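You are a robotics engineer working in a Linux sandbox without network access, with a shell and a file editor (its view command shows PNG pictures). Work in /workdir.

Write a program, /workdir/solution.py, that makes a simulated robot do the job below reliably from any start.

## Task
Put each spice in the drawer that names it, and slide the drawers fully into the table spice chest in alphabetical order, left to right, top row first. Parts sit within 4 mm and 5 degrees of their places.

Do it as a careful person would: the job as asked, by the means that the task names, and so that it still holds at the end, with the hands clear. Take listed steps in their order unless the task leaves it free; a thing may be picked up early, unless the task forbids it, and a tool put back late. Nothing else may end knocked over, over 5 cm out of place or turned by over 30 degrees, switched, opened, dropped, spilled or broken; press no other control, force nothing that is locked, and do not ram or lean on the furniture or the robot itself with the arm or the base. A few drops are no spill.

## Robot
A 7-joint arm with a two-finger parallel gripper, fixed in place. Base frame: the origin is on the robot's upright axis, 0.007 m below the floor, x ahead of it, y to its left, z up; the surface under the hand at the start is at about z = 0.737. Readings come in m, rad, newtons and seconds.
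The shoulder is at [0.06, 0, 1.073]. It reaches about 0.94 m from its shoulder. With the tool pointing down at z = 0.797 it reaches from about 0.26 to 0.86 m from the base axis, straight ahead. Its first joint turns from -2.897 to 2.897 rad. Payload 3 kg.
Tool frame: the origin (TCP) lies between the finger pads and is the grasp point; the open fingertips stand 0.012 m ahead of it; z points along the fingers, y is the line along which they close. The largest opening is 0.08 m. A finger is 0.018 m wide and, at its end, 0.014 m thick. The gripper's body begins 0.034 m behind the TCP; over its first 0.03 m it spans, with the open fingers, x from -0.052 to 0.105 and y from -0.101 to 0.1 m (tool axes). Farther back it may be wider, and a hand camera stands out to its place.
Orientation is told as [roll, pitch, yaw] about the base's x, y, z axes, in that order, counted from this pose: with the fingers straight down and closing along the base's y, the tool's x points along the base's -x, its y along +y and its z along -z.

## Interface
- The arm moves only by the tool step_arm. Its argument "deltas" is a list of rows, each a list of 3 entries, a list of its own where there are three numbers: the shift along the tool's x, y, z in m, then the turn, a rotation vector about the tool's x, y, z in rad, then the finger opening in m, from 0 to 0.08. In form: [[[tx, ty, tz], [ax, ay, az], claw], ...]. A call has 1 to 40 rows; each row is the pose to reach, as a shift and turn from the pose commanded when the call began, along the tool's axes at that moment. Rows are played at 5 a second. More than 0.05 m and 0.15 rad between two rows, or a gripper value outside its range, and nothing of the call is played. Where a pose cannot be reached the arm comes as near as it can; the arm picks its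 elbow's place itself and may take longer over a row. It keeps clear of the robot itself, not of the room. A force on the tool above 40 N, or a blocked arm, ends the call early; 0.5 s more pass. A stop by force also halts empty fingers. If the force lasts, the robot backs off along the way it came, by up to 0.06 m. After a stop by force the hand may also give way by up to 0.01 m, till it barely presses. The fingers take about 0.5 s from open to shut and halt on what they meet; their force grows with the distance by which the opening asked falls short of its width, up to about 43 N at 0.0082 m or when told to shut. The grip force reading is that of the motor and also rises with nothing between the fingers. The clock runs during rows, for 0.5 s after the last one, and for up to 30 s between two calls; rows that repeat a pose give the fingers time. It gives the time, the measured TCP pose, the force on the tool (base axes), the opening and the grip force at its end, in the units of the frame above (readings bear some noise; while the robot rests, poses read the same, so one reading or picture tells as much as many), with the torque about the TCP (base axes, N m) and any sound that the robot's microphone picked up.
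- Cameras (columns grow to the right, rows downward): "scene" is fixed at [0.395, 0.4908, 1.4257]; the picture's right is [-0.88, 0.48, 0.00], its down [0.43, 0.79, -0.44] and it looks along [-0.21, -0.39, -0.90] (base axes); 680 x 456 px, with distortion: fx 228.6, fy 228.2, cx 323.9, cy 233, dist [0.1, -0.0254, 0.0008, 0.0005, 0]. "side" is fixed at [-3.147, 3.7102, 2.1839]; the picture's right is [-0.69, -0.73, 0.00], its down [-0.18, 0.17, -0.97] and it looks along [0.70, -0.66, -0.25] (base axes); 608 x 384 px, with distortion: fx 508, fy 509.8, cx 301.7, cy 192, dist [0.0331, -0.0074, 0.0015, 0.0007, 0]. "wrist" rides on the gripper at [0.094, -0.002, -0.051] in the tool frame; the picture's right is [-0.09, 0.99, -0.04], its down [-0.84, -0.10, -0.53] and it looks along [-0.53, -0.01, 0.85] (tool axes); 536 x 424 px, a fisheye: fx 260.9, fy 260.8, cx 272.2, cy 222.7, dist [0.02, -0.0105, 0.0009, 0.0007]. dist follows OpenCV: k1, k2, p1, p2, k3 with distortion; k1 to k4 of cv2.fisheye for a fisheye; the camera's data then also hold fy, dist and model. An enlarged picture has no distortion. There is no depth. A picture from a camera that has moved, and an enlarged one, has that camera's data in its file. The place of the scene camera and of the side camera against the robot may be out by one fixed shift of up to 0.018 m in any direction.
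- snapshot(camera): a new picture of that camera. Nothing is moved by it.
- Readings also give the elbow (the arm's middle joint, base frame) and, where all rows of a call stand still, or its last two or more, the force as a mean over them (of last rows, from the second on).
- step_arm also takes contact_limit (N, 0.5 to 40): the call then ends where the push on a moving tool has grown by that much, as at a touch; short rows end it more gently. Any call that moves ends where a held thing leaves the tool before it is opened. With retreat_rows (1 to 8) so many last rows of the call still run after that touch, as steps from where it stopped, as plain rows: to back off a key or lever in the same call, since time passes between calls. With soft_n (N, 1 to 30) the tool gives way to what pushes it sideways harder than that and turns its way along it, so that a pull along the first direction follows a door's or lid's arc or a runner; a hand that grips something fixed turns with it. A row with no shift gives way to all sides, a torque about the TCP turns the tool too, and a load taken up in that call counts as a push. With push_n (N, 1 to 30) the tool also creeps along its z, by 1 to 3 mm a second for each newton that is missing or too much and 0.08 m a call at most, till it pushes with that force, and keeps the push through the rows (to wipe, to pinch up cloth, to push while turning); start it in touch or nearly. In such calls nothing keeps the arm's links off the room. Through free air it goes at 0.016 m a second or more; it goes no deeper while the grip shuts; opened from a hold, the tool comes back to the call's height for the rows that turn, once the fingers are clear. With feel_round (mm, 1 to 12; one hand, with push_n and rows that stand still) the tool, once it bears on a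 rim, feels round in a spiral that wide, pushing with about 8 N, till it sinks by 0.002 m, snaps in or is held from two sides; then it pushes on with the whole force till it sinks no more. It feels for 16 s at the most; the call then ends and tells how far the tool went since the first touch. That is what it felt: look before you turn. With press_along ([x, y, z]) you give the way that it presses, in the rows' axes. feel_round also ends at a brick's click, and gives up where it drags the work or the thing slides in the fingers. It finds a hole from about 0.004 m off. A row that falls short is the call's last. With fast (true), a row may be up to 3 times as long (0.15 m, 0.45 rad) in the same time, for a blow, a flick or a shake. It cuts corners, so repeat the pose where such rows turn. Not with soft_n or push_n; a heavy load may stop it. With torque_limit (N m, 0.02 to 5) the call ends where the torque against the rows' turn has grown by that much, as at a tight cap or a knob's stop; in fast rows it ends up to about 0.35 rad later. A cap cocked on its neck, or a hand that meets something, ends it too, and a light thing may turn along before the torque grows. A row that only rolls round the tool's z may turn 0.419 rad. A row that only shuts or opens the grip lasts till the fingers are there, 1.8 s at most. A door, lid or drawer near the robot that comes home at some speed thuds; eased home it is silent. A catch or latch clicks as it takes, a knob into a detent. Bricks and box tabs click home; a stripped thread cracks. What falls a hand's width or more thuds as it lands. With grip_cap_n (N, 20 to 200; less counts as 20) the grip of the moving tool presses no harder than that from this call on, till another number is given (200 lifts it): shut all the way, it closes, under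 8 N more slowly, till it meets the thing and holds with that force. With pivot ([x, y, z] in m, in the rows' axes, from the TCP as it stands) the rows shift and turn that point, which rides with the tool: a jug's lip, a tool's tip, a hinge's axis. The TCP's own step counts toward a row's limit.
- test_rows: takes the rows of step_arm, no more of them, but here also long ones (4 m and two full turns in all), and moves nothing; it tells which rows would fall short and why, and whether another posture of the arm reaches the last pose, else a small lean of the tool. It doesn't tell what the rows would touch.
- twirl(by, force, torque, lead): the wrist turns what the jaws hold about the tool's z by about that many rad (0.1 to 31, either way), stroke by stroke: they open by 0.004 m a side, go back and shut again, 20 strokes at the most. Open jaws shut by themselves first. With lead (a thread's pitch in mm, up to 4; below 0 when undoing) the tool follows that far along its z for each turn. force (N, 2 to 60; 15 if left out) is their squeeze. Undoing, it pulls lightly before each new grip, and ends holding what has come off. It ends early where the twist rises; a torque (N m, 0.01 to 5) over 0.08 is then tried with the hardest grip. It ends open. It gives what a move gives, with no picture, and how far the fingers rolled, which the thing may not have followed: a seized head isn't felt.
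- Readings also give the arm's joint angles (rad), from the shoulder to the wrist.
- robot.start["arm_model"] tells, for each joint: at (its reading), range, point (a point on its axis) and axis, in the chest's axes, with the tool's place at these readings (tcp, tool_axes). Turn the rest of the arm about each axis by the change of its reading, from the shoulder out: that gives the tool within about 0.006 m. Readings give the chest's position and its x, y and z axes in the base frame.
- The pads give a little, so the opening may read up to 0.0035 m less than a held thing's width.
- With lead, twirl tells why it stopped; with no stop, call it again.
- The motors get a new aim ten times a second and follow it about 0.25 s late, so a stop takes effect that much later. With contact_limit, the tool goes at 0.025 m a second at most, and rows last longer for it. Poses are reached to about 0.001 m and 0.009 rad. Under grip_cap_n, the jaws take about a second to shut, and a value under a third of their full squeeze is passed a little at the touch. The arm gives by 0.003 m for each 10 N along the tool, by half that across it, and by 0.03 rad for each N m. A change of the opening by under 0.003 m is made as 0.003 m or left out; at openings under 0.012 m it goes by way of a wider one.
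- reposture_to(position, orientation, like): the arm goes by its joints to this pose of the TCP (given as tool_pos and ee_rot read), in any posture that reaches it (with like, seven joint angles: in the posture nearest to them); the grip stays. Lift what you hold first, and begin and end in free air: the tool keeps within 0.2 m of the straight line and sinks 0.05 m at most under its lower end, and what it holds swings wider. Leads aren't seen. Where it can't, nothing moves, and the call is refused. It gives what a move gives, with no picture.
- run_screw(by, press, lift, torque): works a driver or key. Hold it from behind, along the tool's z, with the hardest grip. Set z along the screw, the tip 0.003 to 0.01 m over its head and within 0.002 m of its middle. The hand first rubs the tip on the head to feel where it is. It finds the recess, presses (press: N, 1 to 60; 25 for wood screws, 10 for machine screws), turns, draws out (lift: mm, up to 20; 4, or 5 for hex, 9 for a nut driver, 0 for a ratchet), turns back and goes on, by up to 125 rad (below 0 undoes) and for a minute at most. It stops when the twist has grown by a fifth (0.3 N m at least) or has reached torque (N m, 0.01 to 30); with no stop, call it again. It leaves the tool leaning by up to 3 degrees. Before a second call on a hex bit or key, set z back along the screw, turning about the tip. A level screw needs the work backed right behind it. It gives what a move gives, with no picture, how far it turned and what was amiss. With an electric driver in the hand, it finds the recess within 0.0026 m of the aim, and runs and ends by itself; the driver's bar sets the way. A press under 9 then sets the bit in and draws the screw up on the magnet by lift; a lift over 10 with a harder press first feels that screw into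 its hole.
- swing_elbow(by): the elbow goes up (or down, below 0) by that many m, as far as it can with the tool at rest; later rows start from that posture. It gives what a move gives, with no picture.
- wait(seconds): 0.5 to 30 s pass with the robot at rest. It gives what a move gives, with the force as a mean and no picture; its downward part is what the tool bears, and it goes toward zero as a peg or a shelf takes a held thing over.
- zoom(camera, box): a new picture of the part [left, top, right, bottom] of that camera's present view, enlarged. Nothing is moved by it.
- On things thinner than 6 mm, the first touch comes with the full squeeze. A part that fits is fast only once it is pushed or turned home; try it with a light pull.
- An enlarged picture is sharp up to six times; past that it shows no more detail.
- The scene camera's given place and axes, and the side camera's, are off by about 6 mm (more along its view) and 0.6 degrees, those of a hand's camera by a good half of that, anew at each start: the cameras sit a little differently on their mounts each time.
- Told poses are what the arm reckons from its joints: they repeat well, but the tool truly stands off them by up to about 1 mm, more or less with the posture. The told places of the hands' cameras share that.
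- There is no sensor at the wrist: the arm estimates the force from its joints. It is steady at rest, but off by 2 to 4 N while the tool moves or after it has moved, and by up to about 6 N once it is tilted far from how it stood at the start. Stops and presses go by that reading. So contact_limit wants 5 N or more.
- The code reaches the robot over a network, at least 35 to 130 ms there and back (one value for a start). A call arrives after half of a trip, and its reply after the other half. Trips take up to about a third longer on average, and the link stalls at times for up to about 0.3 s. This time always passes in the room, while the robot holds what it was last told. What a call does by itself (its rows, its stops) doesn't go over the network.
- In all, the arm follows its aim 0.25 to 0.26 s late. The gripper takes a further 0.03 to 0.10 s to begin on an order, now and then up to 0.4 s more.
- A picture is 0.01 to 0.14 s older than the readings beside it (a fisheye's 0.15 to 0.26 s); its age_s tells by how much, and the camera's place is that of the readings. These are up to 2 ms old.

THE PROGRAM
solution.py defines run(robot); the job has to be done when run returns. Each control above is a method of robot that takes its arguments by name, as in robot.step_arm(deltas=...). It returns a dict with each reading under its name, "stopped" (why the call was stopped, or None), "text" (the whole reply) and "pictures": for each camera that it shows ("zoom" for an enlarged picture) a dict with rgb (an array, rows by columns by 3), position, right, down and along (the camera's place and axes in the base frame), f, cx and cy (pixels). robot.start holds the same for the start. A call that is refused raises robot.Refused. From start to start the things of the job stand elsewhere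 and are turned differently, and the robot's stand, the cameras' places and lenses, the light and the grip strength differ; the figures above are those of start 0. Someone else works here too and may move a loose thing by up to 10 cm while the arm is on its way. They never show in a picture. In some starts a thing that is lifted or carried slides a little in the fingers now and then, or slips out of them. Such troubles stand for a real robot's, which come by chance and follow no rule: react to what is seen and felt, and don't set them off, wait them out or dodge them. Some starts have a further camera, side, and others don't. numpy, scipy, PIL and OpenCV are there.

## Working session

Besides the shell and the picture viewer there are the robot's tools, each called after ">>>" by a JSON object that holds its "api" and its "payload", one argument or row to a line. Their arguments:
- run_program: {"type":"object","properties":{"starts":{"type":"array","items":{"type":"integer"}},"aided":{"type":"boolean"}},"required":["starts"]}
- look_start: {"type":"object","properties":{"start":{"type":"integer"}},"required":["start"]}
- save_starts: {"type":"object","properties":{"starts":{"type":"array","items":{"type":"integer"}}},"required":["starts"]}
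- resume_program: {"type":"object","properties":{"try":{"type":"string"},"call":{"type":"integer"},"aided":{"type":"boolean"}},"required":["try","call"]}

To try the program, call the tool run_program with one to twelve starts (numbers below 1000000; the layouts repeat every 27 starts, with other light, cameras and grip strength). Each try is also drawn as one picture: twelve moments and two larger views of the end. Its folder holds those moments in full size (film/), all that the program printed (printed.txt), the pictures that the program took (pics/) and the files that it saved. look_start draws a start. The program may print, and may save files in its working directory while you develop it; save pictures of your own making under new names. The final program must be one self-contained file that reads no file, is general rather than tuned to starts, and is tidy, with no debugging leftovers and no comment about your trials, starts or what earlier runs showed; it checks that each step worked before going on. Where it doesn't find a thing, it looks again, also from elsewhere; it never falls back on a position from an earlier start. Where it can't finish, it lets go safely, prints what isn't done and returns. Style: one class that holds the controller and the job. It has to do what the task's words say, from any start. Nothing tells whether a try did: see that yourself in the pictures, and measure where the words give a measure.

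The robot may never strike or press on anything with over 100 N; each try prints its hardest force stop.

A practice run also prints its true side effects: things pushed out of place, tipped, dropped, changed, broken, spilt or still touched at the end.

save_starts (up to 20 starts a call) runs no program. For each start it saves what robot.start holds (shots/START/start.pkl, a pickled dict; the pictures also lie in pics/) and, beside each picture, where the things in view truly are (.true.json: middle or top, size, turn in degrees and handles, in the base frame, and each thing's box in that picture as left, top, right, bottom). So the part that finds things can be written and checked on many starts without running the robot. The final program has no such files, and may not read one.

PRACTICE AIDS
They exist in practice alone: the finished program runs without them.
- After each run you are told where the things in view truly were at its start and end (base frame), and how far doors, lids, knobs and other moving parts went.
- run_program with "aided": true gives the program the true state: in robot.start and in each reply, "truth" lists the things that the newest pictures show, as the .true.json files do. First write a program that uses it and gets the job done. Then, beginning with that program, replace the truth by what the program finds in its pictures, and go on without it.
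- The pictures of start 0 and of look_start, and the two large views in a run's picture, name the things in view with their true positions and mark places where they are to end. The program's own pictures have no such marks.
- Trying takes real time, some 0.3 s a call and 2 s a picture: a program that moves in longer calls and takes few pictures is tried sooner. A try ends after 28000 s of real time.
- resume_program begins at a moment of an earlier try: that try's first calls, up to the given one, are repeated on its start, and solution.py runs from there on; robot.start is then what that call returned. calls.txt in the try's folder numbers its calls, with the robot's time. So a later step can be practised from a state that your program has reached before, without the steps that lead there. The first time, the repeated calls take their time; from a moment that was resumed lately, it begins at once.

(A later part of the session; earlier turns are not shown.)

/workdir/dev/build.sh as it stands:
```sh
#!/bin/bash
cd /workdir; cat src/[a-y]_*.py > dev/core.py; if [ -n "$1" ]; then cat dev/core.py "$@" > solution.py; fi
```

View /workdir/runs/043_start92/film.png

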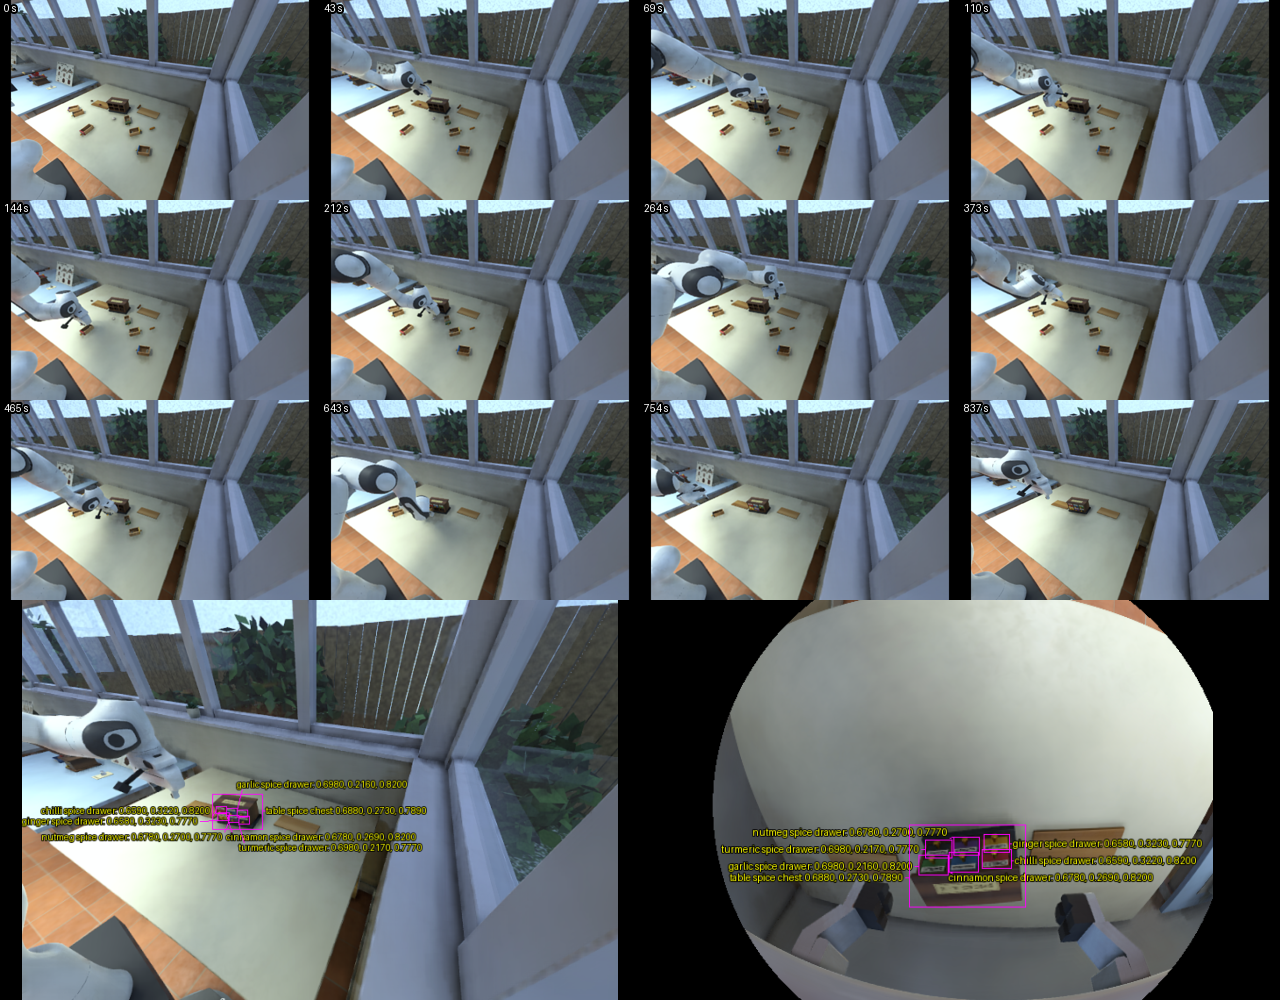

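```bash
cd /workdir && cat src/a_head.py src/c_arm.py | cut -c1-200 | head -c 29500
```

```text
"""Fill six spice drawers and slide them into the spice chest in alphabetical order."""

from collections import Counter
from itertools import islice, product, takewhile
from types import SimpleNamespace

import cv2
import numpy as np
from scipy import fft, ndimage, signal
from scipy.spatial import ConvexHull
from scipy.spatial.transform import Rotation

MM = 1e-3
NAMES = sorted(["chilli", "cinnamon", "garlic", "ginger", "nutmeg", "turmeric"])
UP = np.array([0.0, 0.0, 1.0])
FINGERS_DOWN = np.diag([-1.0, 1.0, -1.0, 1.0])
EASY_POSTURE = (-0.2, 0.0, 2.3, 0.0, 1.04)
HAND_BODY = np.array([(-0.021, -0.103, -0.135), (0.021, 0.103, -0.034)])
FINGERTIP = np.array([(-9, 0, 9), (-6, 0, 12), (6, 0, 12), (9, 0, 9)]) * MM
FINGER_THICKNESS = 14.5 * MM
WIDE_OPEN = 0.08
HOVER = 0.06
MARGIN = np.array([[-2], [2]]) * MM
FLUSH = 1.5 * MM
SQUARE = 0.3
LIKENESS = 0.38
MOST_TRIES = 9

# How far a thing may be off in a fit: its shift (m) and its turn (rad), along its own axes.
FIXED = (1e-5,)
ON_PLANE = (0.005, 0.005, 0, 0, 0, 0.15)
ANY_WAY = (0.005, 0.005, 0.005, 0.15, 0.15, 0.15)


# Frames: 4 x 4 matrices, single or stacked.

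def frame(position=(0.0, 0.0, 0.0), turn=(0.0, 0.0, 0.0)):
    """The frame at a position, turned by a rotation vector."""
    position, turn = np.broadcast_arrays(np.asarray(position, float), np.asarray(turn, float))
    out = np.zeros(position.shape[:-1] + (4, 4))
    matrices = Rotation.from_rotvec(turn.reshape(-1, 3).copy()).as_matrix()
    out[..., :3, :3] = matrices.reshape(out.shape[:-2] + (3, 3))
    out[..., :3, 3] = position
    out[..., 3, 3] = 1.0
    return out


def about(axis, angle):
    """A turn about the axis 0, 1 or 2."""
    return frame(turn=np.multiply.outer(angle, np.eye(3)[axis]))


def place(pose, points):
    """Points of a frame, told in the frame's parent."""
    points = np.asarray(points, float)
    origin = pose[..., :3, 3] if points.ndim == 1 else pose[..., None, :3, 3]
    return points @ np.swapaxes(pose[..., :3, :3], -1, -2) + origin


def unit(vectors):
    return vectors / (np.linalg.norm(vectors, axis=-1, keepdims=True) + 1e-12)


def dot(a, b):
    return np.sum(a * b, axis=-1)


def wrap(angle, period=2 * np.pi):
    return (angle + period / 2) % period - period / 2


def heading(angle):
    return np.stack([np.cos(angle), np.sin(angle), np.zeros_like(angle)], axis=-1)


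def yaw_of(pose):
    """How far a roughly upright frame is turned about the vertical."""
    return np.arctan2(pose[..., 1, 0] - pose[..., 0, 1], pose[..., 0, 0] + pose[..., 1, 1])


def turn_of(pose):
    return Rotation.from_matrix(pose[..., :3, :3]).as_rotvec()


def gap(a, b):
    """The distance and the angle between frames."""
    between = np.linalg.inv(a) @ b
    return np.linalg.norm(between[..., :3, 3], axis=-1), np.linalg.norm(turn_of(between), axis=-1)


def grid(*axes):
    """All combinations of the values, as one flat array for each axis."""
    return [values.ravel() for values in np.meshgrid(*axes, indexing="ij")]


def raised(poses, height):
    return frame(np.multiply.outer(height, UP)) @ poses


def box_skin(low, high, spacing, sides=1):
    """Points that cover the faces of a box; with 2 sides its edges, with 3 its corners."""
    axes = [np.linspace(a, b, int(np.ceil((b - a) / spacing)) + 1) for a, b in zip(low, high)]
    points = np.stack(grid(*axes), axis=1)
    return points[(np.isclose(points, low) | np.isclose(points, high)).sum(axis=1) >= sides]


def barrier(distance, least, fade):
    """A cost that is infinite under a least distance and fades beyond it."""
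    return np.where(distance < least, np.inf, 1.5 * np.exp(-np.maximum(distance - least, 0) / fade))


def box_distance(points, low, high):
    """The signed distance of points from a box."""
    beyond = np.array([np.maximum(a - along, along - b) for along, a, b in zip(np.moveaxis(points, -1, 0), low, high)])
    return np.sqrt((np.maximum(beyond, 0.0) ** 2).sum(axis=0)) + np.minimum(beyond.max(axis=0), 0.0)


class SpiceChestJob:
    """The controller of the arm, its sight, and the job."""

    def __init__(self, robot):
        self.robot = robot
        self.note(robot.start)
        self.aim = self.tool.copy()
        self.claw = WIDE_OPEN
        self.measure_arm(robot.start)
        self.mount_error = np.eye(4)
        self.lens = self.as_view(robot.start["pictures"]["wrist"])
        self.mount = np.linalg.inv(self.tool) @ self.lens.told
        self.hand_skin = self.outline_hand()
        self.table = self.shoulder[2] - 0.343
        self.table_pose = None
        self.scale = 1.03
        self.things = []
        self.held = None
        self.chest = None
        self.white = np.zeros(3)
        self.failed = []
        self.front_colours = {}
        self.lifted = set()
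        self.filled = set()
        self.protrusion = {}
        self.tries = Counter()
        self.moves = Counter()

    # The arm's model.

    def measure_arm(self, start):
        """Take the links' lengths from the arm's own description."""
        model = start["arm_model"]
        points, axes = np.array(model["point"]), np.array(model["axis"])
        hand = np.array(model["tcp"]) - points[5]
        self.shoulder = points[1] + start["chest position"]
        self.limits = np.array(model["range"])
        self.upper_arm = np.linalg.norm(points[3] - points[1])
        self.forearm = np.linalg.norm(points[5] - points[3])
        self.forearm_kink = np.arccos(unit(points[5] - points[3]) @ axes[4])
        self.hand_length = hand @ axes[6]
        self.hand_offset = np.linalg.norm(hand - self.hand_length * axes[6])

    def forward(self, joints):
        """The tool's pose for joint angles, single or stacked."""
        model = self.robot.start["arm_model"]
        poses = frame(self.robot.start["chest position"])
        turns = np.moveaxis(joints - model["at"], -1, 0)
        for point, axis, turn in zip(np.array(model["point"]), unit(np.array(model["axis"])), turns):
            poses = poses @ frame(point, np.multiply.outer(turn, axis)) @ frame(-point)
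        return poses @ frame(model["tcp"], Rotation.from_matrix(np.transpose(model["tool_axes"])).as_rotvec())

    def bearing(self, points):
        return np.arctan2(points[..., 1] - self.shoulder[1], points[..., 0] - self.shoulder[0])

    def radius(self, points):
        return np.linalg.norm(points[..., :2] - self.shoulder[:2], axis=-1)

    def posture(self, poses):
        """The easiest posture for each tool pose. Its strain is infinite where there is none."""
        roll = np.linspace(self.limits[6, 0] + 0.03, self.limits[6, 1] - 0.03, 72)
        x, y, z, tcp = (poses[:, None, :3, k] for k in range(4))
        outward = y * np.sin(roll)[:, None] - x * np.cos(roll)[:, None]
        hinge = np.cross(outward, z)
        wrist = tcp - self.hand_length * z - self.hand_offset * outward
        span = np.linalg.norm(wrist - self.shoulder, axis=-1)
        line = unit(wrist - self.shoulder)
        left = unit(np.cross(UP, line))
        over = np.cross(line, left)
        opening = np.arccos(np.clip(
            (span ** 2 + self.forearm ** 2 - self.upper_arm ** 2) / (2 * span * self.forearm), -1, 1))
        dip = opening + self.forearm_kink
        sideways, upwards = dot(hinge, left), dot(hinge, over)
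        needed = dot(hinge, line) / np.tan(dip) / (np.hypot(sideways, upwards) + 1e-9)
        swing = wrap(np.arcsin(np.clip(needed, -1, 1)) - np.arctan2(upwards, sideways))
        crest = over * np.cos(swing)[..., None] + left * np.sin(swing)[..., None]
        along = line * np.cos(dip)[..., None] - crest * np.sin(dip)[..., None]
        twist = np.arccos(np.clip(dot(hinge, np.cross(crest, line)), -1, 1))
        bend = np.arctan2(dot(along, outward), dot(along, z))
        slack = self.upper_arm + self.forearm - span
        spare_roll = np.minimum(roll - self.limits[6, 0], self.limits[6, 1] - roll)
        strain = (2.0 * swing ** 2 + 0.5 * twist ** 2 + np.exp(-spare_roll / 0.15)
                  + np.exp(-np.maximum(slack, 0) / 0.01))
        strain[(slack < 1.0 * MM) | (span < 0.24) | (abs(needed) > 1) | (abs(swing) > 0.9)
               | (twist > 1.9) | (bend < self.limits[5, 0] + 0.1) | (bend > 2.3)] = np.inf
        best = np.arange(len(poses)), strain.argmin(axis=1)
        return SimpleNamespace(strain=strain[best], roll=roll[best[1]], wrist=wrist[best], hinge=hinge[best],
                               along=along[best], bend=bend[best],
                               knuckle=wrist[best] + outward[best] * self.hand_offset / 2)

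    @staticmethod
    def outline_hand():
        """Points on the edges of the hand without its fingers, in the tool frame."""
        camera = frame((0.09, 0, -0.05)) @ about(1, -0.57)
        angle, depth = grid(np.arange(16) * np.pi / 8, (-0.29, -0.11))
        return np.vstack([
            box_skin(*HAND_BODY, 0.007, 2), box_skin((-0.053, -0.016, -0.084), (-0.03, 0.016, -0.044), 0.007, 2),
            place(camera, box_skin((-0.016, -0.015, -0.03), (0.014, 0.015, -0.002), 0.007, 2)),
            np.linspace((0.03, 0, -0.082), (0.075, 0, -0.064), 7), 0.047 * heading(angle) + np.outer(depth, UP)])

    @staticmethod
    def outline_fingers(opening):
        """Points on both fingers at an opening, or at each of several, in the tool frame."""
        sections = [(12, 6, 0, 14.5), (9, 9, 0, 14.5), (1, 9, 0, 14.5), (-6, 9, 0, 14.5),
                    (-15, 10, 12, 21), (-24, 10.5, 12, 27), (-33, 10.5, 12, 27)]
        points = np.array([(x * MM, side * y * MM, z * MM, side)
                           for z, half, inner, outer in sections for side in (-1, 1)
                           for x in (-half, 0, half) for y in np.linspace(inner, outer, 3)])
        return points[:, :3] + np.multiply.outer(opening, np.outer(points[:, 3], (0, 0.5, 0)))

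    def clearance(self, points, ignore=(), table=True):
        """How far each point is from the table and from the things on it."""
        nearest = points[..., 2] - self.table if table else np.ones(points.shape[:-1])
        nearest = np.minimum(nearest, 0.1)
        if self.table_pose is not None:
            x, y, z = np.moveaxis(place(np.linalg.inv(self.table_pose), points), -1, 0)
            to_walls = np.minimum(TABLE_HALF[0] - x, TABLE_HALF[1] + y)
            nearest = np.minimum(nearest, to_walls + np.interp(z, (0.14, 0.2), (0.02, -0.02)))
        for thing in self.things:
            if thing in ignore or thing is self.held:
                continue
            low, high = thing.shape.bounds * thing.size
            offset = points - place(thing.pose, (low + high) / 2)
            near = np.einsum("...i,...i", offset, offset) < (nearest.clip(0) + np.linalg.norm(high - low) / 2) ** 2
            local = place(np.linalg.inv(thing.pose), points[near])
            for low, high in thing.shape.boxes * thing.size:
                nearest[near] = np.minimum(nearest[near], box_distance(local, low, high))
        return nearest

    def hand_clearance(self, poses, more=(), ignore=()):
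        """How far the hand, with more sets of points in its frame, is from everything at each pose."""
        room = self.clearance(place(poses, np.vstack([self.hand_skin, *more])), ignore).min(axis=-1)
        for chest in self.of_shape(CHEST):
            ledge = place(np.linalg.inv(poses) @ chest.pose, box_skin(*CHEST.boxes[0] * chest.size, 0.012, 2))
            round_axis = np.stack([np.hypot(ledge[..., 0], ledge[..., 1]), ledge[..., 2]], axis=-1)
            to_wrist = box_distance(round_axis, (-1, -0.29), (0.05, -0.11))
            room = np.minimum(room, np.minimum(to_wrist, box_distance(ledge, *HAND_BODY)).min(axis=-1))
        return room

    def arm_clearance(self, posture):
        """How far the wrist and the forearm are from everything, for each posture."""
        aside, back, size = np.array([(0, 0, 0.052), (0.04, 0, 0.055), (0.08, 0, 0.055), (0.085, 0.06, 0.04),
                                      (0.08, 0.12, 0.035), (0.04, 0.18, 0.05), (0, 0.24, 0.06), (0, 0.32, 0.06)]).T
        centres = (posture.wrist[:, None] + posture.hinge[:, None] * aside[:, None]
                   - posture.along[:, None] * back[:, None])
        return np.minimum((self.clearance(centres) - size).min(axis=1), self.clearance(posture.knuckle) - 0.052)

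    def effort(self, poses, opening, touching=(), ignore=()):
        """How awkward each tool pose is: infinite if out of reach or too near anything.

        The fingers alone may meet the things in touching; those in ignore don't count at all.
        """
        posture = self.posture(poses)
        cost = posture.strain + barrier(self.arm_clearance(posture), 0.012, 0.015)
        fine = np.isfinite(cost)
        fingers = place(poses[fine], self.outline_fingers(np.broadcast_to(opening, len(poses))[fine]))
        cost[fine] += barrier(self.clearance(fingers, [*touching, *ignore], table=False).min(axis=1), 2.5 * MM, 2 * MM)
        fine = np.isfinite(cost)
        cost[fine] += barrier(self.hand_clearance(poses[fine], ignore=ignore), 4 * MM, 7 * MM)
        for failed in self.failed:
            distance, angle = gap(failed, poses)
            cost += 3 * np.exp(-(distance / 0.1) ** 2 - (angle / 0.35) ** 2)
        return cost

    # Moving.

    def note(self, reply):
        """Keep the readings of a reply."""
        self.reply = reply
        turn = Rotation.from_euler("xyz", reply["ee_rot"]).as_rotvec()
        self.tool = frame(reply["tool_pos"], turn) @ FINGERS_DOWN
        self.opening = reply["opening"]

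    def as_rows(self, poses):
        relative = np.linalg.inv(self.aim) @ poses
        return [[shift.tolist(), turn.tolist(), float(self.claw)]
                for shift, turn in zip(relative[:, :3, 3], turn_of(relative))]

    def in_reach(self, way):
        """Whether the arm, from its present posture, can follow a way as far as rows can tell its turn."""
        rows = self.as_rows(way[::-1][::len(way) // 40 + 1][::-1])
        for before, row in zip(rows, rows[1:]):
            if np.linalg.norm(np.subtract(row[1], before[1])) > np.pi:
                row[1] = (row[1] - 2 * np.pi * unit(np.array(row[1]))).tolist()
        rows = list(takewhile(lambda row: np.linalg.norm(row[1]) < 4.6, rows))
        return "would fall short" not in self.robot.test_rows(deltas=rows)["text"]

    def play(self, poses, **options):
        """Move through poses that lie a row apart. True if the tool got to the last one."""
        while len(poses):
            count = min(40, len(poses))
            count = max(1, int(np.cumprod(gap(self.aim, poses[:count])[1] < 3.0).sum()))
            self.note(self.robot.step_arm(deltas=self.as_rows(poses[:count]), **options))
            self.aim, poses = poses[count - 1], poses[count:]
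            distance, angle = gap(self.aim, self.tool)
            if self.reply["stopped"] or distance > 4 * MM or angle > 0.04:
                self.aim = self.tool.copy()
                return False
            drift = np.linalg.inv(self.aim) @ self.tool
            self.aim = self.aim @ frame(0.25 * drift[:3, 3], 0.25 * turn_of(drift))
        return True

    def slide(self, goal, step=0.02, rest=1, **options):
        """Move straight to a pose, by at most a step in each row."""
        whole = np.linalg.inv(self.aim) @ goal
        distance, angle = gap(self.aim, goal)
        count = int(np.ceil(max(distance / step, angle / min(0.12, 6 * step), 1)))
        share = np.minimum(np.arange(1, count + rest + 1) / count, 1.0)[:, None]
        return self.play(self.aim @ frame(share * whole[:3, 3], share * turn_of(whole)), **options)

    def set_claw(self, opening, rows=2, **options):
        self.claw = float(np.clip(opening, 0.0, WIDE_OPEN))
        self.note(self.robot.step_arm(deltas=self.as_rows(np.stack([self.aim] * rows)), **options))

    def as_station(self, pose, roll):
        """A pose as radius, bearing, height, yaw against the bearing (on the wrist's side) and lean."""
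        position, upright = pose[:3, 3], pose @ FINGERS_DOWN
        yaw, bearing = yaw_of(upright), self.bearing(position)
        lean = turn_of(about(2, -yaw) @ upright)
        return np.array([self.radius(position), bearing, position[2], wrap(yaw - bearing + roll) - roll, *lean[:2]])

    def through(self, stations, step):
        """The rows of a smooth way through stations."""
        def poses(at):
            position = self.shoulder * (1, 1, 0) + at[:, :1] * heading(at[:, 1]) + at[:, 2:3] * UP
            lean = frame(turn=np.pad(at[:, 4:], ((0, 0), (0, 1))))
            return frame(position) @ about(2, at[:, 1] + at[:, 3]) @ lean @ FINGERS_DOWN

        fine = np.vstack([np.linspace(a, b, 12) for a, b in zip(stations, stations[1:])])
        way = poses(fine)
        distance, angle = gap(way[:-1], way[1:])
        rows = np.r_[0, np.cumsum(np.maximum(distance / step, angle / min(0.14, 5 * step)) + 1e-9)]
        count = int(rows[-1]) + 3
        pace = np.minimum(np.minimum(np.arange(1, count + 1), np.arange(count, 0, -1)) / 3, 1.0)
        at = np.cumsum(pace) / pace.sum() * rows[-1]
        return poses(np.stack([np.interp(at, rows, column) for column in fine.T], axis=1))

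    def routes(self, goal, step):
        """Clear ways to a pose, the plainest first. A load is kept from passing over other things."""
        start = self.as_station(self.aim, self.reply["joint angles"][6])
        end = self.as_station(goal, self.posture(goal[None]).roll[0])
        more = [self.outline_fingers(max(self.opening, self.claw))]
        if self.held:
            more.append(place(self.held.in_hand, box_skin(*self.held.shape.bounds * self.held.size, 0.012)))
        ends = np.stack([self.aim, goal])
        room_at_ends = np.minimum(self.hand_clearance(ends, more) - 1.5 * MM, 7 * MM)
        arm_room = min(0.012, self.arm_clearance(self.posture(ends)).min() - 5 * MM)
        lowest = min(start[2], end[2])
        levels = [None, max(start[2], end[2])] + [self.table + h for h in (0.1, 0.14, 0.19, 0.25)
                                                  if self.table + h > lowest + 0.015]
        plans = {}
        for level, first, last in product(levels, *[(0, 0.06, -0.06, 0.12, -0.12, 0.2, 0.3)] * 2):
            stations = np.array([start, start, start, end, end, end])
            if level is not None:
                stations[1:5, 2] = np.maximum(stations[1:5, 2], level)
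            stations[2:4, 0] -= first, last
            if any(shift and radius < 0.3 for shift, radius in zip((first, last), stations[2:4, 0])):
                continue
            legs = np.diff(stations, axis=0)
            cost = np.hypot(legs[:, 0], legs[:, 1] * stations[1:, 0]).sum() + 0.3 * (abs(first) + abs(last))
            cost += abs(legs[:, 2]).sum() * (8 if self.held else 1)
            if self.held:
                cost += 0.1 * self.overflight(place(self.through(stations, 0.03), more[1][::5]))
            plans[stations.round(2).tobytes()] = cost, stations
        tight = []
        for cost, stations in sorted(plans.values(), key=lambda plan: plan[0]):
            way = self.through(stations, 0.015)
            posture = self.posture(way)
            if not np.isfinite(posture.strain[2:]).all() or self.arm_clearance(posture).min() < arm_room:
                continue
            from_ends = np.linalg.norm(way[:, None, :3, 3] - ends[:, :3, 3], axis=-1)
            wanted = np.minimum(0.014, (room_at_ends + 0.1 * from_ends).min(axis=1))
            room = self.hand_clearance(way, more)
            if (room >= wanted).all():
                yield self.through(stations, step)
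            elif (room >= np.minimum(wanted, 3 * MM)).all():
                tight.append((cost + 50 * np.maximum(wanted - room, 0).sum(), stations))
        for _, stations in sorted(tight, key=lambda plan: plan[0]):
            yield self.through(stations, step)

    def overflight(self, points):
        """In how many rows of a way any of the points is above another thing."""
        above = np.zeros(len(points))
        for thing in self.things:
            if thing is not self.held and thing.shape is not BOARD:
                low, high = (thing.shape.bounds * thing.size)[:, :2]
                distance = box_distance(place(np.linalg.inv(thing.pose), points)[..., :2], low, high)
                above += np.clip(1 - distance.min(axis=1) / 0.025, 0, 1)
        return above.sum()

    def travel(self, goal, *onward):
        """Go through free air to a pose from which the onward poses are in reach. True if the tool got there."""
        _, _, upper_twist, _, lower_twist, _, _ = np.abs(self.reply["joint angles"])
        if (upper_twist > 1.1 or lower_twist > 1.6) and gap(self.aim, goal)[0] > 0.05 and not self.held:
            self.unwind()
        for attempt in range(2):
            way = None
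            for way in islice(self.routes(goal, 0.022 if self.held else 0.04), 20 if self.held or attempt else 2):
                if self.in_reach(np.array([*way, *onward])):
                    arrived = self.play(np.array([*way, goal, goal]))
                    if arrived or self.reply["stopped"]:
                        return arrived
                    break
            if way is None or attempt or self.held:
                break
            self.unwind()
        return False

    def unwind(self):
        """With an empty hand, go by the joints to an easy posture high over the table."""
        for _ in range(4):
            now = np.array(self.reply["joint angles"])
            easy = np.r_[self.bearing(self.tool[:3, 3]), EASY_POSTURE, np.clip(now[4] + now[6], *0.7 * self.limits[6])]
            leads = np.array(list(product((0.5, 0, 1), repeat=4)))[:, (0, 1, 0, 2, 3, 3, 3)]
            vias = now + leads * (easy - now)
            ways = np.concatenate([np.linspace(now, vias, 13, axis=1), np.linspace(vias, easy, 13, axis=1)[:, 1:]], 1)
            poses = self.forward(ways)
            gone = np.cumsum(np.linalg.norm(np.diff(poses[..., :3, 3], axis=1), axis=-1), axis=1)
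            for index in np.argsort(gone[:, -1]):
                room = self.hand_clearance(poses[index, 1:], [self.outline_fingers(self.opening)])
                if (room > np.minimum(0.02 + 0.2 * gone[index], 0.06)).all():
                    for pose, joints in zip(poses[index, 6::6], ways[index, 6::6]):
                        turn = Rotation.from_matrix((pose @ FINGERS_DOWN)[:3, :3]).as_euler("xyz")
                        self.note(self.robot.reposture_to(
                            position=pose[:3, 3].tolist(), orientation=turn.tolist(), like=joints.tolist()))
                        self.aim = self.tool.copy()
                    return
            self.back_off()

    def back_off(self):
        """Move the hand a little way up, or else off the chest."""
        front = -self.chest.pose[:3, 1] if self.chest else UP
        ways = unit(np.array([UP, -self.aim[:3, 2], UP + front, front]))
        poses = frame(np.multiply.outer(np.linspace(0.01, 0.05, 5), ways)) @ self.aim
        skin = np.vstack([self.hand_skin, self.outline_fingers(self.opening)])
        low_things = self.loose_drawers() + self.of_shape(BOARD, *SPICES.values())
        room = self.clearance(place(poses, skin), low_things, table=False)
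        self.slide(poses[-1, np.minimum(room.min(axis=-1), 2 * MM).sum(axis=0).argmax()])

    # Pictures.

    def as_view(self, picture, on_hand=True):
        """A picture with its camera's data, and a mask of the pixels that the hand leaves free."""
        axes = np.stack([picture["right"], picture["down"], picture["along"]], axis=1)
        view = SimpleNamespace(
            rgb=picture["rgb"], told=frame(picture["position"], Rotation.from_matrix(axes).as_rotvec()),
            focal=np.array([picture["f"], picture.get("fy", picture["f"])]),
            middle=np.array([picture["cx"], picture["cy"]]), model=picture.get("model"), dist=picture.get("dist"),
            on_hand=on_hand, free=np.ones(picture["rgb"].shape[:2], np.uint8))
        if on_hand:
            tool = np.linalg.inv(self.camera(view)) @ self.tool
            sections = self.outline_fingers(self.opening).reshape(-1, 2, 9, 3)
            parts = [sections[k:k + 2, side].reshape(-1, 3) for k in range(len(sections) - 1) for side in (0, 1)]
            parts += [box_skin((0.0, y, -0.08), (0.021, y + 0.02, -0.034), 1) for y in np.arange(-5, 5) * 0.02]
            for part in parts:
                grown = (part[:, None] + 2 * MM * np.vstack([np.eye(3), -np.eye(3)])).reshape(-1, 3)
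                cv2.fillConvexPoly(view.free, cv2.convexHull(self.pixels(view, place(tool, grown)).astype(np.int32)), 0)
        return self.with_slopes(view)

    @staticmethod
    def with_slopes(view):
        """Add to a view its brightness slopes, and the slope under which an edge is lost in the grain."""
        smooth = cv2.GaussianBlur(view.rgb.astype(np.float32), (0, 0), 0.6 if view.dist is not None else 0.9)
        view.slopes = [cv2.Sobel(smooth, -1, 1 - k, k, scale=1 / 8) for k in (0, 1)]
        view.inner = cv2.erode(view.free, np.ones((7, 7), np.uint8), borderValue=0)
        steepness = np.linalg.norm(view.slopes[0][::3, ::3], axis=-1)
        view.noise = 2.0 * np.median(steepness) + 0.6
        view.faint = 1.5 * view.noise / (np.median(smooth[::3, ::3]) + 12.0)
        return view

    def camera(self, view):
        return view.told @ self.mount_error if view.on_hand else view.told

    @staticmethod
    def pixels(view, points):
        """Where points of the camera's frame show in a view."""
        flat = points[..., :2] / np.maximum(points[..., 2:], 1e-3)
        if view.model == "fisheye":
            angle = np.arctan2(np.linalg.norm(points[..., :2], axis=-1), points[..., 2])[..., None]
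            flat = unit(points[..., :2]) * angle * np.polyval(np.r_[view.dist[::-1], 1.0], angle ** 2)
        elif view.dist is not None:
            flat = flat * np.polyval([view.dist[1], view.dist[0], 1.0], np.minimum(dot(flat, flat), 4.0))[..., None]
        return flat * view.focal + view.middle

    def project(self, view, points):
        return self.pixels(view, place(np.linalg.inv(self.camera(view)), points))

    def snapshot(self):
        return self.as_view(self.robot.snapshot(camera="wrist")["pictures"]["wrist"])

    def close_up(self, target, reach):
        """An enlarged picture of what lies within reach of a point."""
        centre = place(np.linalg.inv(self.tool @ self.mount @ self.mount_error), target)
        across = unit(np.cross(centre, (0, 1, 0)))
        rim = centre + reach * heading(np.arange(16) * np.pi / 8)[:, :2] @ [across, unit(np.cross(centre, across))]
        spots = self.pixels(self.lens, rim)
        size = np.array(self.lens.rgb.shape[1::-1])
        low = np.clip(spots.min(axis=0), 0, size - 40)
        high = np.clip(spots.max(axis=0), low + 39, size - 1)
        box = [int(value) for value in (*low, *high)]
        return self.as_view(self.robot.zoom(camera="wrist", box=box)["pictures"]["zoom"])

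    def go_look(self, target, eye, yaw=None):
        """Bring the hand's camera to a place from which it sees a target, with the hand near a yaw."""
        ahead = unit(target - eye)
        right = unit(np.cross(heading(self.bearing(target)) - 0.5 * UP * np.sign(ahead[2]), ahead) + 1e-6)
        facing = frame(eye)
        facing[:3, :3] = np.stack([right, np.cross(ahead, right), ahead], axis=1)
        spin, nod = grid(np.arange(24) * np.pi / 12, (0.0, 0.2, 0.4))
        poses = facing @ about(2, spin) @ about(0, -nod) @ np.linalg.inv(self.mount @ self.mount_error)
        posture = self.posture(poses)
        room = np.minimum(self.hand_clearance(poses, [self.outline_fingers(WIDE_OPEN)]), self.arm_clearance(posture))
        cost = posture.strain + 0.5 * nod + np.exp(-posture.bend / 0.2) + np.where(room < 0.025, np.inf, 0)
        if yaw is None:
            cost += 0.3 * abs(posture.roll - self.reply["joint angles"][6])
        else:
            cost += 1.5 * abs(wrap(yaw_of(poses @ FINGERS_DOWN) - yaw))
        return any(np.isfinite(cost[index]) and self.travel(poses[index]) for index in np.argsort(cost)[:3])
```

```bash
cd /workdir && cat src/h_job.py; cat dev/trace.py
```

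```text
    # Handling.

    def go(self, goal, *onward):
        """Travel to a pose, with the load if there is one, and check that the onward poses are in reach from it."""
        arrived = self.travel(goal, *onward)
        self.check_load()
        if not arrived or onward and not self.in_reach(np.array(onward)):
            self.failed.append(goal)
            raise RuntimeError("the arm does not get there")

    def has_slipped(self):
        """Whether the fingers have closed up to the opening asked, or the robot tells that the load has left."""
        squeeze, at_first = self.opening - self.claw, self.held.width - self.claw
        return squeeze < min(0.3 * at_first, 3 * MM) or "left" in (self.reply["stopped"] or "")

    def check_load(self):
        """Follow the load, and raise a setback if it has left the fingers."""
        if self.held:
            self.held.pose = self.tool @ self.held.in_hand
            if self.has_slipped():
                lost, self.held = self.held, None
                self.filled.discard(lost.name)
                lost.pose = frame((*lost.pose[:2, 3], self.table)) @ about(2, yaw_of(lost.pose))
                raise RuntimeError("it slipped out of the fingers")

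    def come_over(self, thing, grip, top_view):
        """Hover over a grip and look again. The grip follows if the thing lies a little otherwise than thought."""
        self.claw = grip.opening
        self.go(raised(grip.pose, HOVER), grip.pose)
        view = self.close_up(self.middle(thing), 0.07 if thing.shape is DRAWER else 0.05)
        before = thing.pose
        if thing.shape is DRAWER:
            score = self.fit([view], thing, (3, 2, 1.5, 1, 1), ON_PLANE) - 0.15
        else:
            ray = self.middle(thing) - self.camera(top_view)[:3, 3]
            grounds = self.ground(self.middle(thing) + 0.03 * heading(np.arange(8) * np.pi / 4))
            fits = []
            for height in np.unique(np.linspace(grounds.min(), grounds.max(), 3)) - self.ground(self.middle(thing)):
                thing.pose = frame(ray * height / ray[2]) @ before
                self.fit([top_view, view], thing, (3, 2, 1.5, 1, 1), ANY_WAY)
                fits.append((self.fit([view], thing, (1.5,), FIXED), thing.pose))
            score, thing.pose = max(fits, key=lambda fit: fit[0])
        self.log("hover", thing, score)
        if score < 0.38:
            thing.pose = before
            self.failed.append(grip.pose)
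            raise RuntimeError("it is not where it was")
        if thing.shape is DRAWER:
            grip.pose = thing.pose @ np.linalg.inv(grip.in_hand)

    def pinch(self, shape, by_ends=False):
        """Shut the fingers gently on a spice; on the brittle cinnamon only a little way under its width."""
        width = np.ptp(shape.bounds, axis=0)[int(by_ends)] * self.scale
        self.set_claw(width - 4.3 * MM if shape.kind == "cinnamon" else 0.0, rows=3, grip_cap_n=20)

    def pick(self, thing, grip):
        """From above, go down to a grip, shut the fingers and lift."""
        self.claw = grip.opening
        distance, angle = gap(self.aim, raised(grip.pose, HOVER))
        if distance > 0.012 or angle > 0.1:
            self.go(raised(grip.pose, HOVER))
        self.slide(raised(grip.pose, 0.04), step=0.01, rest=0)
        if not self.slide(grip.pose, step=0.005, contact_limit=8):
            if gap(self.tool, grip.pose)[0] > 4 * MM:
                self.failed.append(grip.pose)
                raise RuntimeError("the fingers did not get down")
            self.slide(raised(self.aim, MM))
        if thing.shape is DRAWER:
            self.set_claw(0.0, rows=3, grip_cap_n=40)
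            slack = 4 * MM
        else:
            self.pinch(thing.shape, by_ends=abs(grip.in_hand[1, 1]) > 0.7)
            slack = 7 * MM + 0.04 * gap(grip.pose @ grip.in_hand, thing.pose)[1]
        self.log("grip", thing, (self.opening, grip.width, self.claw, self.reply["gripper_force"]))
        if not max(grip.width - slack, self.claw + 0.5 * MM) < self.opening < grip.width + 4 * MM:
            self.failed.append(grip.pose)
            self.set_claw(grip.opening)
            raise RuntimeError("the fingers did not take it")
        thing.in_hand, thing.width, self.held = grip.in_hand, self.opening, thing
        self.slide(raised(self.aim, 0.03), step=0.007)
        self.check_load()

    def let_go(self, spare):
        self.check_load()
        self.set_claw(self.opening + spare, rows=3)
        self.held = None

    def set_down(self, pose):
        """Set the load on the table with the tool at a pose, and lift the hand off it."""
        self.go(raised(pose, 0.03), pose)
        self.slide(raised(pose, 0.5 * MM), step=0.004, contact_limit=6)
        self.let_go(0.014)
        self.slide(raised(self.aim, HOVER))

    def move_aside(self, *suspects):
        """Carry a thing to where it is easier to work with: the first of the suspects that were tried least."""
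        thing = min(suspects, key=lambda suspect: self.moves[suspect.shape.kind, suspect.name])
        thing, view = self.find(thing.shape, thing.name)
        grips = self.drawer_grips if thing.shape is DRAWER else self.spice_grips
        grip = self.cheapest(grips(thing), self.parking(thing))
        if grip:
            self.log("aside", thing, grip)
            self.come_over(thing, grip, view)
            self.pick(thing, grip)
            self.set_down(grip.sequel.pose)
        self.moves[thing.shape.kind, thing.name] += 1

    def park(self):
        """Set the load down on a free spot of the table."""
        grip = SimpleNamespace(pose=self.aim, in_hand=self.held.in_hand, opening=self.opening + 0.014)
        spot = self.parking(self.held)(grip)
        if not np.isfinite(spot.cost):
            raise RuntimeError("there is no room to set it down")
        self.set_down(spot.pose)

    def recover(self):
        """After a setback, get the hand clear and set down what it holds: on a free spot, or else right below."""
        self.back_off()
        for _ in range(3):
            if self.held and not self.attempt(self.park):
                self.back_off()
        if self.held:
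            self.slide(raised(self.aim, self.table - self.held.pose[2, 3]), step=0.005, contact_limit=6)
            self.held = None
            self.let_go(0.014)
            self.back_off()

    def attempt(self, action, *names):
        """Try an action, and tell of a setback. True if there was none."""
        try:
            action(*names)
        except (RuntimeError, ValueError, self.robot.Refused) as setback:
            print(f"Setback ({', '.join([action.__name__.replace('_', ' '), *names])}): {setback}")
            return False
        return True

    # The job.

    def look_inside(self, name):
        """Look into a drawer, and note it as filled if its spice lies on its floor."""
        for _ in range(3):
            drawer, view = self.find(DRAWER, name)
            spice = self.spice_inside(drawer, view)
            if spice.score > 0.5 and spice.end_room > MM or not is_long(spice.shape) or not self.settle(drawer):
                break
        if spice.score + self.clutter(drawer, view) > 1.0:
            self.filled.add(name)
            self.forget(self.known(SPICES[name], name))

    def settle(self, drawer):
        """Pinch just above each end of a drawer, and draw in a spice that leans on the rim. True if there was one."""
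        flip, tilt = grid((0, np.pi), np.arange(-4, 5) * 0.15)
        for end, inwards in zip(CAVITY[:, 1] * self.scale, (1, -1)):
            spot = frame((0, end + inwards * 4 * MM, CAVITY[1, 2] * self.scale + 15 * MM))
            poses = drawer.pose @ spot @ about(2, np.pi / 2 + flip) @ about(1, tilt) @ FINGERS_DOWN
            costs = self.effort(poses, 0.06, [drawer], self.of_shape(SPICES[drawer.name])) + 3 * tilt ** 2
            self.claw, pose = 0.06, poses[costs.argmin()]
            if not np.isfinite(costs.min()) or not self.travel(raised(pose, 0.04)):
                continue
            self.slide(pose, step=0.005, contact_limit=6)
            self.pinch(SPICES[drawer.name])
            caught = self.claw + 1.5 * MM < self.opening < 0.04 and self.reply["gripper_force"] > 2
            self.log("pinch", drawer, self.opening)
            if caught:
                self.slide(frame(0.03 * inwards * drawer.pose[:3, 1] + 2 * MM * UP) @ self.aim, step=0.003)
            self.set_claw(0.06)
            self.slide(raised(self.aim, 0.04))
            if caught:
                return True
        return False

    def fill(self, name):
        """One go at putting a spice into its drawer."""
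        drawer = self.known(DRAWER, name) or self.find(DRAWER, name)[0]
        spice = self.known(SPICES[name], name)
        if name in self.lifted and (spice is None or np.linalg.norm(self.middle(spice) - self.middle(drawer)) < 0.1):
            self.look_inside(name)
            drawer = self.known(DRAWER, name)
        if name in self.filled:
            return
        if not any(self.drawer_grips(drawer, by_front=True)) and not self.moves[DRAWER.kind, name]:
            return self.move_aside(drawer)
        spice, view = self.find(SPICES[name], name)
        if not self.check_neighbours():
            return

        def release(grip):
            return self.release_over(drawer, spice, grip)

        grip = self.cheapest(self.spice_grips(spice, SQUARE), release)
        crowding = [other for other in self.drawers_near(self.middle(spice), 0.075)
                    if not self.moves[DRAWER.kind, other.name]]
        if crowding and (grip is None or grip.cost > 5):
            return self.move_aside(*crowding)
        if grip:
            self.log("fill", spice, grip)
            self.come_over(spice, grip, view)
            alike = (other for other in self.spice_grips(spice, SQUARE) if gap(other.pose, self.aim)[1] < 0.2)
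            grip = self.cheapest(alike, release)
        if grip is None:
            return self.ease_filling(spice, drawer)
        self.lifted.add(name)
        self.pick(spice, grip)
        grip.width = self.opening
        target = release(grip)
        self.go(target.above, target.pose)
        view = self.covered(self.close_up(self.middle(drawer), 0.07), [spice])
        if not self.refit([view], drawer, (3, 2, 1.5, 1, 1), ON_PLANE, 0.6):
            drawer, _ = self.find(DRAWER, name)
            target = release(grip)
            if not np.isfinite(target.cost):
                raise RuntimeError("the drawer has been moved out of the spice's reach")
            self.go(target.above, target.pose)
        target = release(grip)
        self.slide(target.above)
        self.slide(target.pose, step=0.005, contact_limit=6)
        self.log("release", spice, self.check_load())
        self.let_go(8 * MM)
        self.slide(target.above)
        self.look_inside(name)
        if name not in self.filled:
            raise RuntimeError("the spice does not show in its drawer")

    def ease_filling(self, spice, drawer):
        """No grip brings a spice into its drawer: move whatever is most in the way."""
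        over = frame(FLOOR_MIDDLE * self.scale + 0.06 * UP) @ about(2, (-np.pi / 2, np.pi / 2)) @ FINGERS_DOWN
        neighbours = self.drawers_near(self.middle(spice), 0.13)
        if self.effort(drawer.pose @ over, 0.03).min() > 2.5:
            self.move_aside(drawer, spice, *neighbours)
        elif any(self.spice_grips(spice)):
            self.move_aside(spice, drawer, *neighbours)
        else:
            self.move_aside(*neighbours, spice)

    def drawers_near(self, point, reach):
        """The loose drawers within reach of a point, the nearest first."""
        def distance(drawer):
            return np.hypot(*(self.middle(drawer) - point)[:2])

        return sorted((drawer for drawer in self.loose_drawers() if distance(drawer) < reach), key=distance)

    def insert(self, name):
        """One go at carrying a drawer to its slot and setting it in as far as the hand can."""
        if self.tries[self.insert, name] > 1 or not self.protrusion:
            self.inspect_chest()
        was_filled = name in self.filled
        drawer, view = self.find(DRAWER, name)
        if was_filled and name not in self.filled or not self.check_neighbours():
            return
        grip = self.cheapest(self.drawer_grips(drawer, by_front=True), lambda grip: self.entry(drawer, grip))
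        if grip is None:
            doorstep = self.slot(name, 0.07)[:3, 3]
            in_the_way = [other for other in self.drawers_near(doorstep, 0.11) if other is not drawer]
            suspects = (*in_the_way, drawer) if self.is_barred(drawer) else (drawer, *in_the_way)
            return self.move_aside(*suspects, *self.drawers_near(self.middle(drawer), 0.13))
        self.log("shelve", drawer, grip)
        self.come_over(drawer, grip, view)
        self.pick(drawer, grip)
        outs = np.linspace(LINED_UP * self.scale, grip.sequel.out, 6)
        self.go(*self.slot(name, outs) @ np.linalg.inv(drawer.in_hand))
        for attempt in range(3):
            hand = self.line_up(drawer)
            self.slide(self.slot(name, 84 * MM * self.scale) @ hand, step=0.005)
            self.slide(self.slot(name, grip.sequel.out) @ hand, step=0.004, contact_limit=6 + attempt)
            out = -(np.linalg.inv(self.slot(name)) @ self.tool @ drawer.in_hand)[1, 3]
            if out < (LODGED + 2 * MM) * self.scale or self.has_slipped():
                break
            self.slide(self.slot(name, LINED_UP * self.scale) @ hand, step=0.005)
        else:
            self.failed.append(self.aim)
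            self.filled.discard(name)
            raise RuntimeError("the drawer does not go into its slot")
        self.held, drawer.pose, self.protrusion[name] = None, self.resting(name, min(out, 0.06)), out
        self.set_claw(drawer.width + 8 * MM, rows=3)
        self.log("in", drawer, out)
        self.slide(self.slot(name, out + 0.05) @ hand, step=0.012)
        self.inspect_chest()

    def measure_hold(self, drawer, view):
        """Measure how a held drawer sits in the fingers; it may have slid between them."""
        expected, fits = drawer.pose, []
        for slid in product((0,), np.arange(-6, 7, 3) * MM, np.arange(-27, 4, 3) * MM):
            drawer.pose = expected @ frame(slid)
            score = self.fit([view], drawer, (2, 1.5, 1, 0.7), (MM, 2 * MM, 2 * MM))
            fits.append((score - min(15 * gap(expected, drawer.pose)[0], 0.1), drawer.pose))
        score, drawer.pose = max(fits, key=lambda fit: fit[0])
        self.log("refit", drawer, score)
        if score < 0.55:
            raise RuntimeError("the drawer sits askew in the fingers")
        drawer.in_hand = np.linalg.inv(self.tool) @ drawer.pose

    def line_up(self, drawer):
        """Bring a held drawer exactly in front of its slot. Gives the tool's pose in the drawer's frame."""
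        self.check_load()
        view = self.close_up(self.middle(drawer), 0.06)
        self.measure_hold(drawer, view)
        if place(np.linalg.inv(drawer.pose), view.told[:3, 3])[1] < 0:
            edges = self.edges_near(view, self.chest, 3 * MM)
            if edges and edges.support.mean() < 0.5:
                raise RuntimeError("the chest is not where it was")
            self.refit([view], self.chest, (3, 2, 1.5, 1, 0.7), (2 * MM, 2 * MM, 0.5 * MM, 0, 0, 0.01), 0.6)
        hand = np.linalg.inv(drawer.in_hand)
        self.slide(self.slot(drawer.name, LINED_UP * self.scale) @ hand, step=0.005)
        return hand

    def push_home(self, name):
        """Push a drawer in by its knob with the shut fingers. They rise at first, to lift a sunken front."""
        drawer, out = self.known(DRAWER, name), self.protrusion[name]
        push = self.push(drawer, out)
        if not np.isfinite(push.cost):
            raise RuntimeError("the fingers can't get at the knob")
        sunk = (place(self.slot(name, out), KNOB_TIP) - place(self.resting(name, out), KNOB_TIP))[2] + 2 * MM
        self.set_claw(0.0, grip_cap_n=20)
        outs = np.linspace(out + 0.012, -MM, int(out / (2.5 * MM)) + 7)
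        lifts = np.interp(outs, (min(out - 0.015, 0.034), out), (0.0, -sunk))
        way = raised(self.slot(name, outs), lifts) @ push.pose
        self.go(way[0], way[-1])
        self.play(np.array([*way, way[-1]]), contact_limit=7)
        self.log("home", drawer, (np.linalg.inv(self.slot(name)) @ self.tool @ np.linalg.inv(push.pose))[1, 3])
        self.slide(self.slot(name, out + 0.012) @ push.pose)
        self.inspect_chest()

    def open_steps(self):
        """The steps that are not done, in their order."""
        steps = [(self.fill, name) for name in NAMES if name not in self.filled]
        for name in NAMES:
            if self.protrusion.get(name, np.inf) > FLUSH:
                steps.append((self.push_home if name in self.protrusion else self.insert, name))
        return steps

    def withdraw(self):
        self.go(self.overview(0.0))

    def run(self):
        """Do the job, and tell what is left undone."""
        self.attempt(self.look_round)
        while self.chest and (steps := [step for step in self.open_steps() if self.tries[step] < MOST_TRIES]):
            self.tries[steps[0]] += 1
            if not self.attempt(*steps[0]):
                self.attempt(self.recover)
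        self.attempt(self.withdraw)
        for action, name in self.open_steps():
            print(f"Not done: {action.__name__.replace('_', ' ')} the {name} drawer")


import pickle, time as _t
np.set_printoptions(suppress=True,linewidth=200,precision=3)
FULL=dict(chilli='dried chilli',cinnamon='cinnamon bundle',garlic='small garlic bulb',ginger='ginger root',nutmeg='large nutmeg',turmeric='turmeric finger')
class Spy:
    def __init__(s,rb): s.rb=rb; s.start=rb.start; s.Refused=rb.Refused; s.truth={}; s.n=0; s.q=rb.start['joint angles']; s.last=None; s.out=open('log.txt','w'); s.see(rb.start)
    def see(s,r):
        for x in r.get('truth') or []: s.truth[x['name']]=dict(x,n=s.n)
    def __getattr__(s,k):
        def f(**a):
            r=getattr(s.rb,k)(**a); s.n+=1; s.see(r)
            if k=='test_rows':
                if 'short' in r['text']: s.p('  ?',r['text'][18:130],np.round(s.q,1))
                return r
            if k=='reposture_to' and s.last!=k: s.p('  unwind',np.round(s.q,1))
            if k=='reposture_to' and np.abs(np.subtract(r['joint angles'],a['like'])).max()>.15: s.p('  unlike',np.round(a['like'],2),r['joint angles'])
            s.q=r.get('joint angles',s.q); s.last=k
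            if r['stopped'] or 'short' in r['text'] or 'sound' in r['text']: s.p('  !',k,str(r['stopped']).replace('the force on the tool changed by as much as was asked','CONTACT').split('; the commanded')[0],round(r['opening'],4),[l[:150] for l in r['text'].split('\n') if 'short' in l or 'sound' in l],np.round(r['contact_force'],1),np.round(r['joint angles'],2))
            return r
        return f
    def p(s,*a): print(s.n,*a,file=s.out,flush=True)
def enc(v):
    d={k:x for k,x in vars(v).items() if k not in('slopes','inner')}; d['rgb']=cv2.imencode('.png',v.rgb)[1]; d['free']=cv2.imencode('.png',v.free)[1]; return d
class Dev(SpiceChestJob):
    kept=[]; lastview=None
    def as_view(s,*a,**k):
        s.lastview=v=super().as_view(*a,**k); v.n=s.robot.n; return v
    def log(s,tag,thing,x=None):
        k=thing.shape.kind; t=s.robot.truth.get('table spice chest' if k=='chest' else f'{thing.name} spice drawer' if k=='drawer' else FULL.get(k)); e=''
        if t: e=f"err{((s.middle(thing)-t['centre'])@thing.pose[:3,:3]*1000).round(1)} yaw{np.degrees(wrap(yaw_of(thing.pose)-np.radians(t['yaw']))):.1f} tilt{np.degrees(np.arccos(np.clip(thing.pose[2,2],-1,1))):.1f}/{t['tilt']} age{s.robot.n-t['n']}"
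        V=[x] if hasattr(x,'rgb') else x if isinstance(x,list) else [s.lastview]
        if tag=='refit' and (k=='drawer' and thing.name in s.protrusion): V=[]
        s.kept.append(dict(pose=thing.pose,tag=tag,name=thing.name,kind=k,n=s.robot.n,views=[enc(v) for v in V],truth=dict(s.robot.truth),tool=s.tool,joints=s.reply['joint angles'],things=[(t.shape.kind,t.name,t.pose,t.size) for t in s.things],state={k:getattr(s,k) for k in('scale','table','table_pose','mount_error','white')}))
        if tag=='slots': x=str({k[:3]:round(v*1000,1) for k,v in s.protrusion.items()}).replace('np.float64','')
        elif hasattr(x,'rgb') or isinstance(x,list): x=''
        elif hasattr(x,'in_hand'): x=f"cost{x.cost:.1f}+{x.sequel.cost:.1f} lean{np.arccos(min(1,-x.pose[2,2])):.2f} q7 {s.posture(x.pose[None]).roll[0]:.1f} r{s.radius(x.pose[:3,3]):.2f} w{x.width*1000:.0f} out{getattr(x.sequel,'out',0)*1000:.0f}"
        elif x is not None and not isinstance(x,str): x=np.round(np.array(x,float),4).tolist()
        s.robot.p(tag,thing.name,'D'*(k=='drawer'),x,e,np.round(s.reply['contact_force'],1) if tag in('in','home') else '')
    def attempt(s,action,*a):
        import functools,traceback
        @functools.wraps(action)
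        def f(*a):
            try: action(*a)
            except Exception as e:
                s.robot.p('SETBACK',e,'' if type(e) is RuntimeError else traceback.format_exc()); raise
        return super().attempt(f,*a)
def run(robot):
    j=Dev(Spy(robot))
    try: j.run()
    finally:
        pickle.dump(dict(kept=j.kept,start=dict(robot.start)),open('data.pkl','wb')); import resource; print('cpu',round(_t.process_time()),'MB',resource.getrusage(0).ru_maxrss//1024)
```

```bash
cd /workdir && dev/build.sh dev/trace.py && tail -3 solution.py
```

```text
    try: j.run()
    finally:
        pickle.dump(dict(kept=j.kept,start=dict(robot.start)),open('data.pkl','wb')); import resource; print('cpu',round(_t.process_time()),'MB',resource.getrusage(0).ru_maxrss//1024)
```

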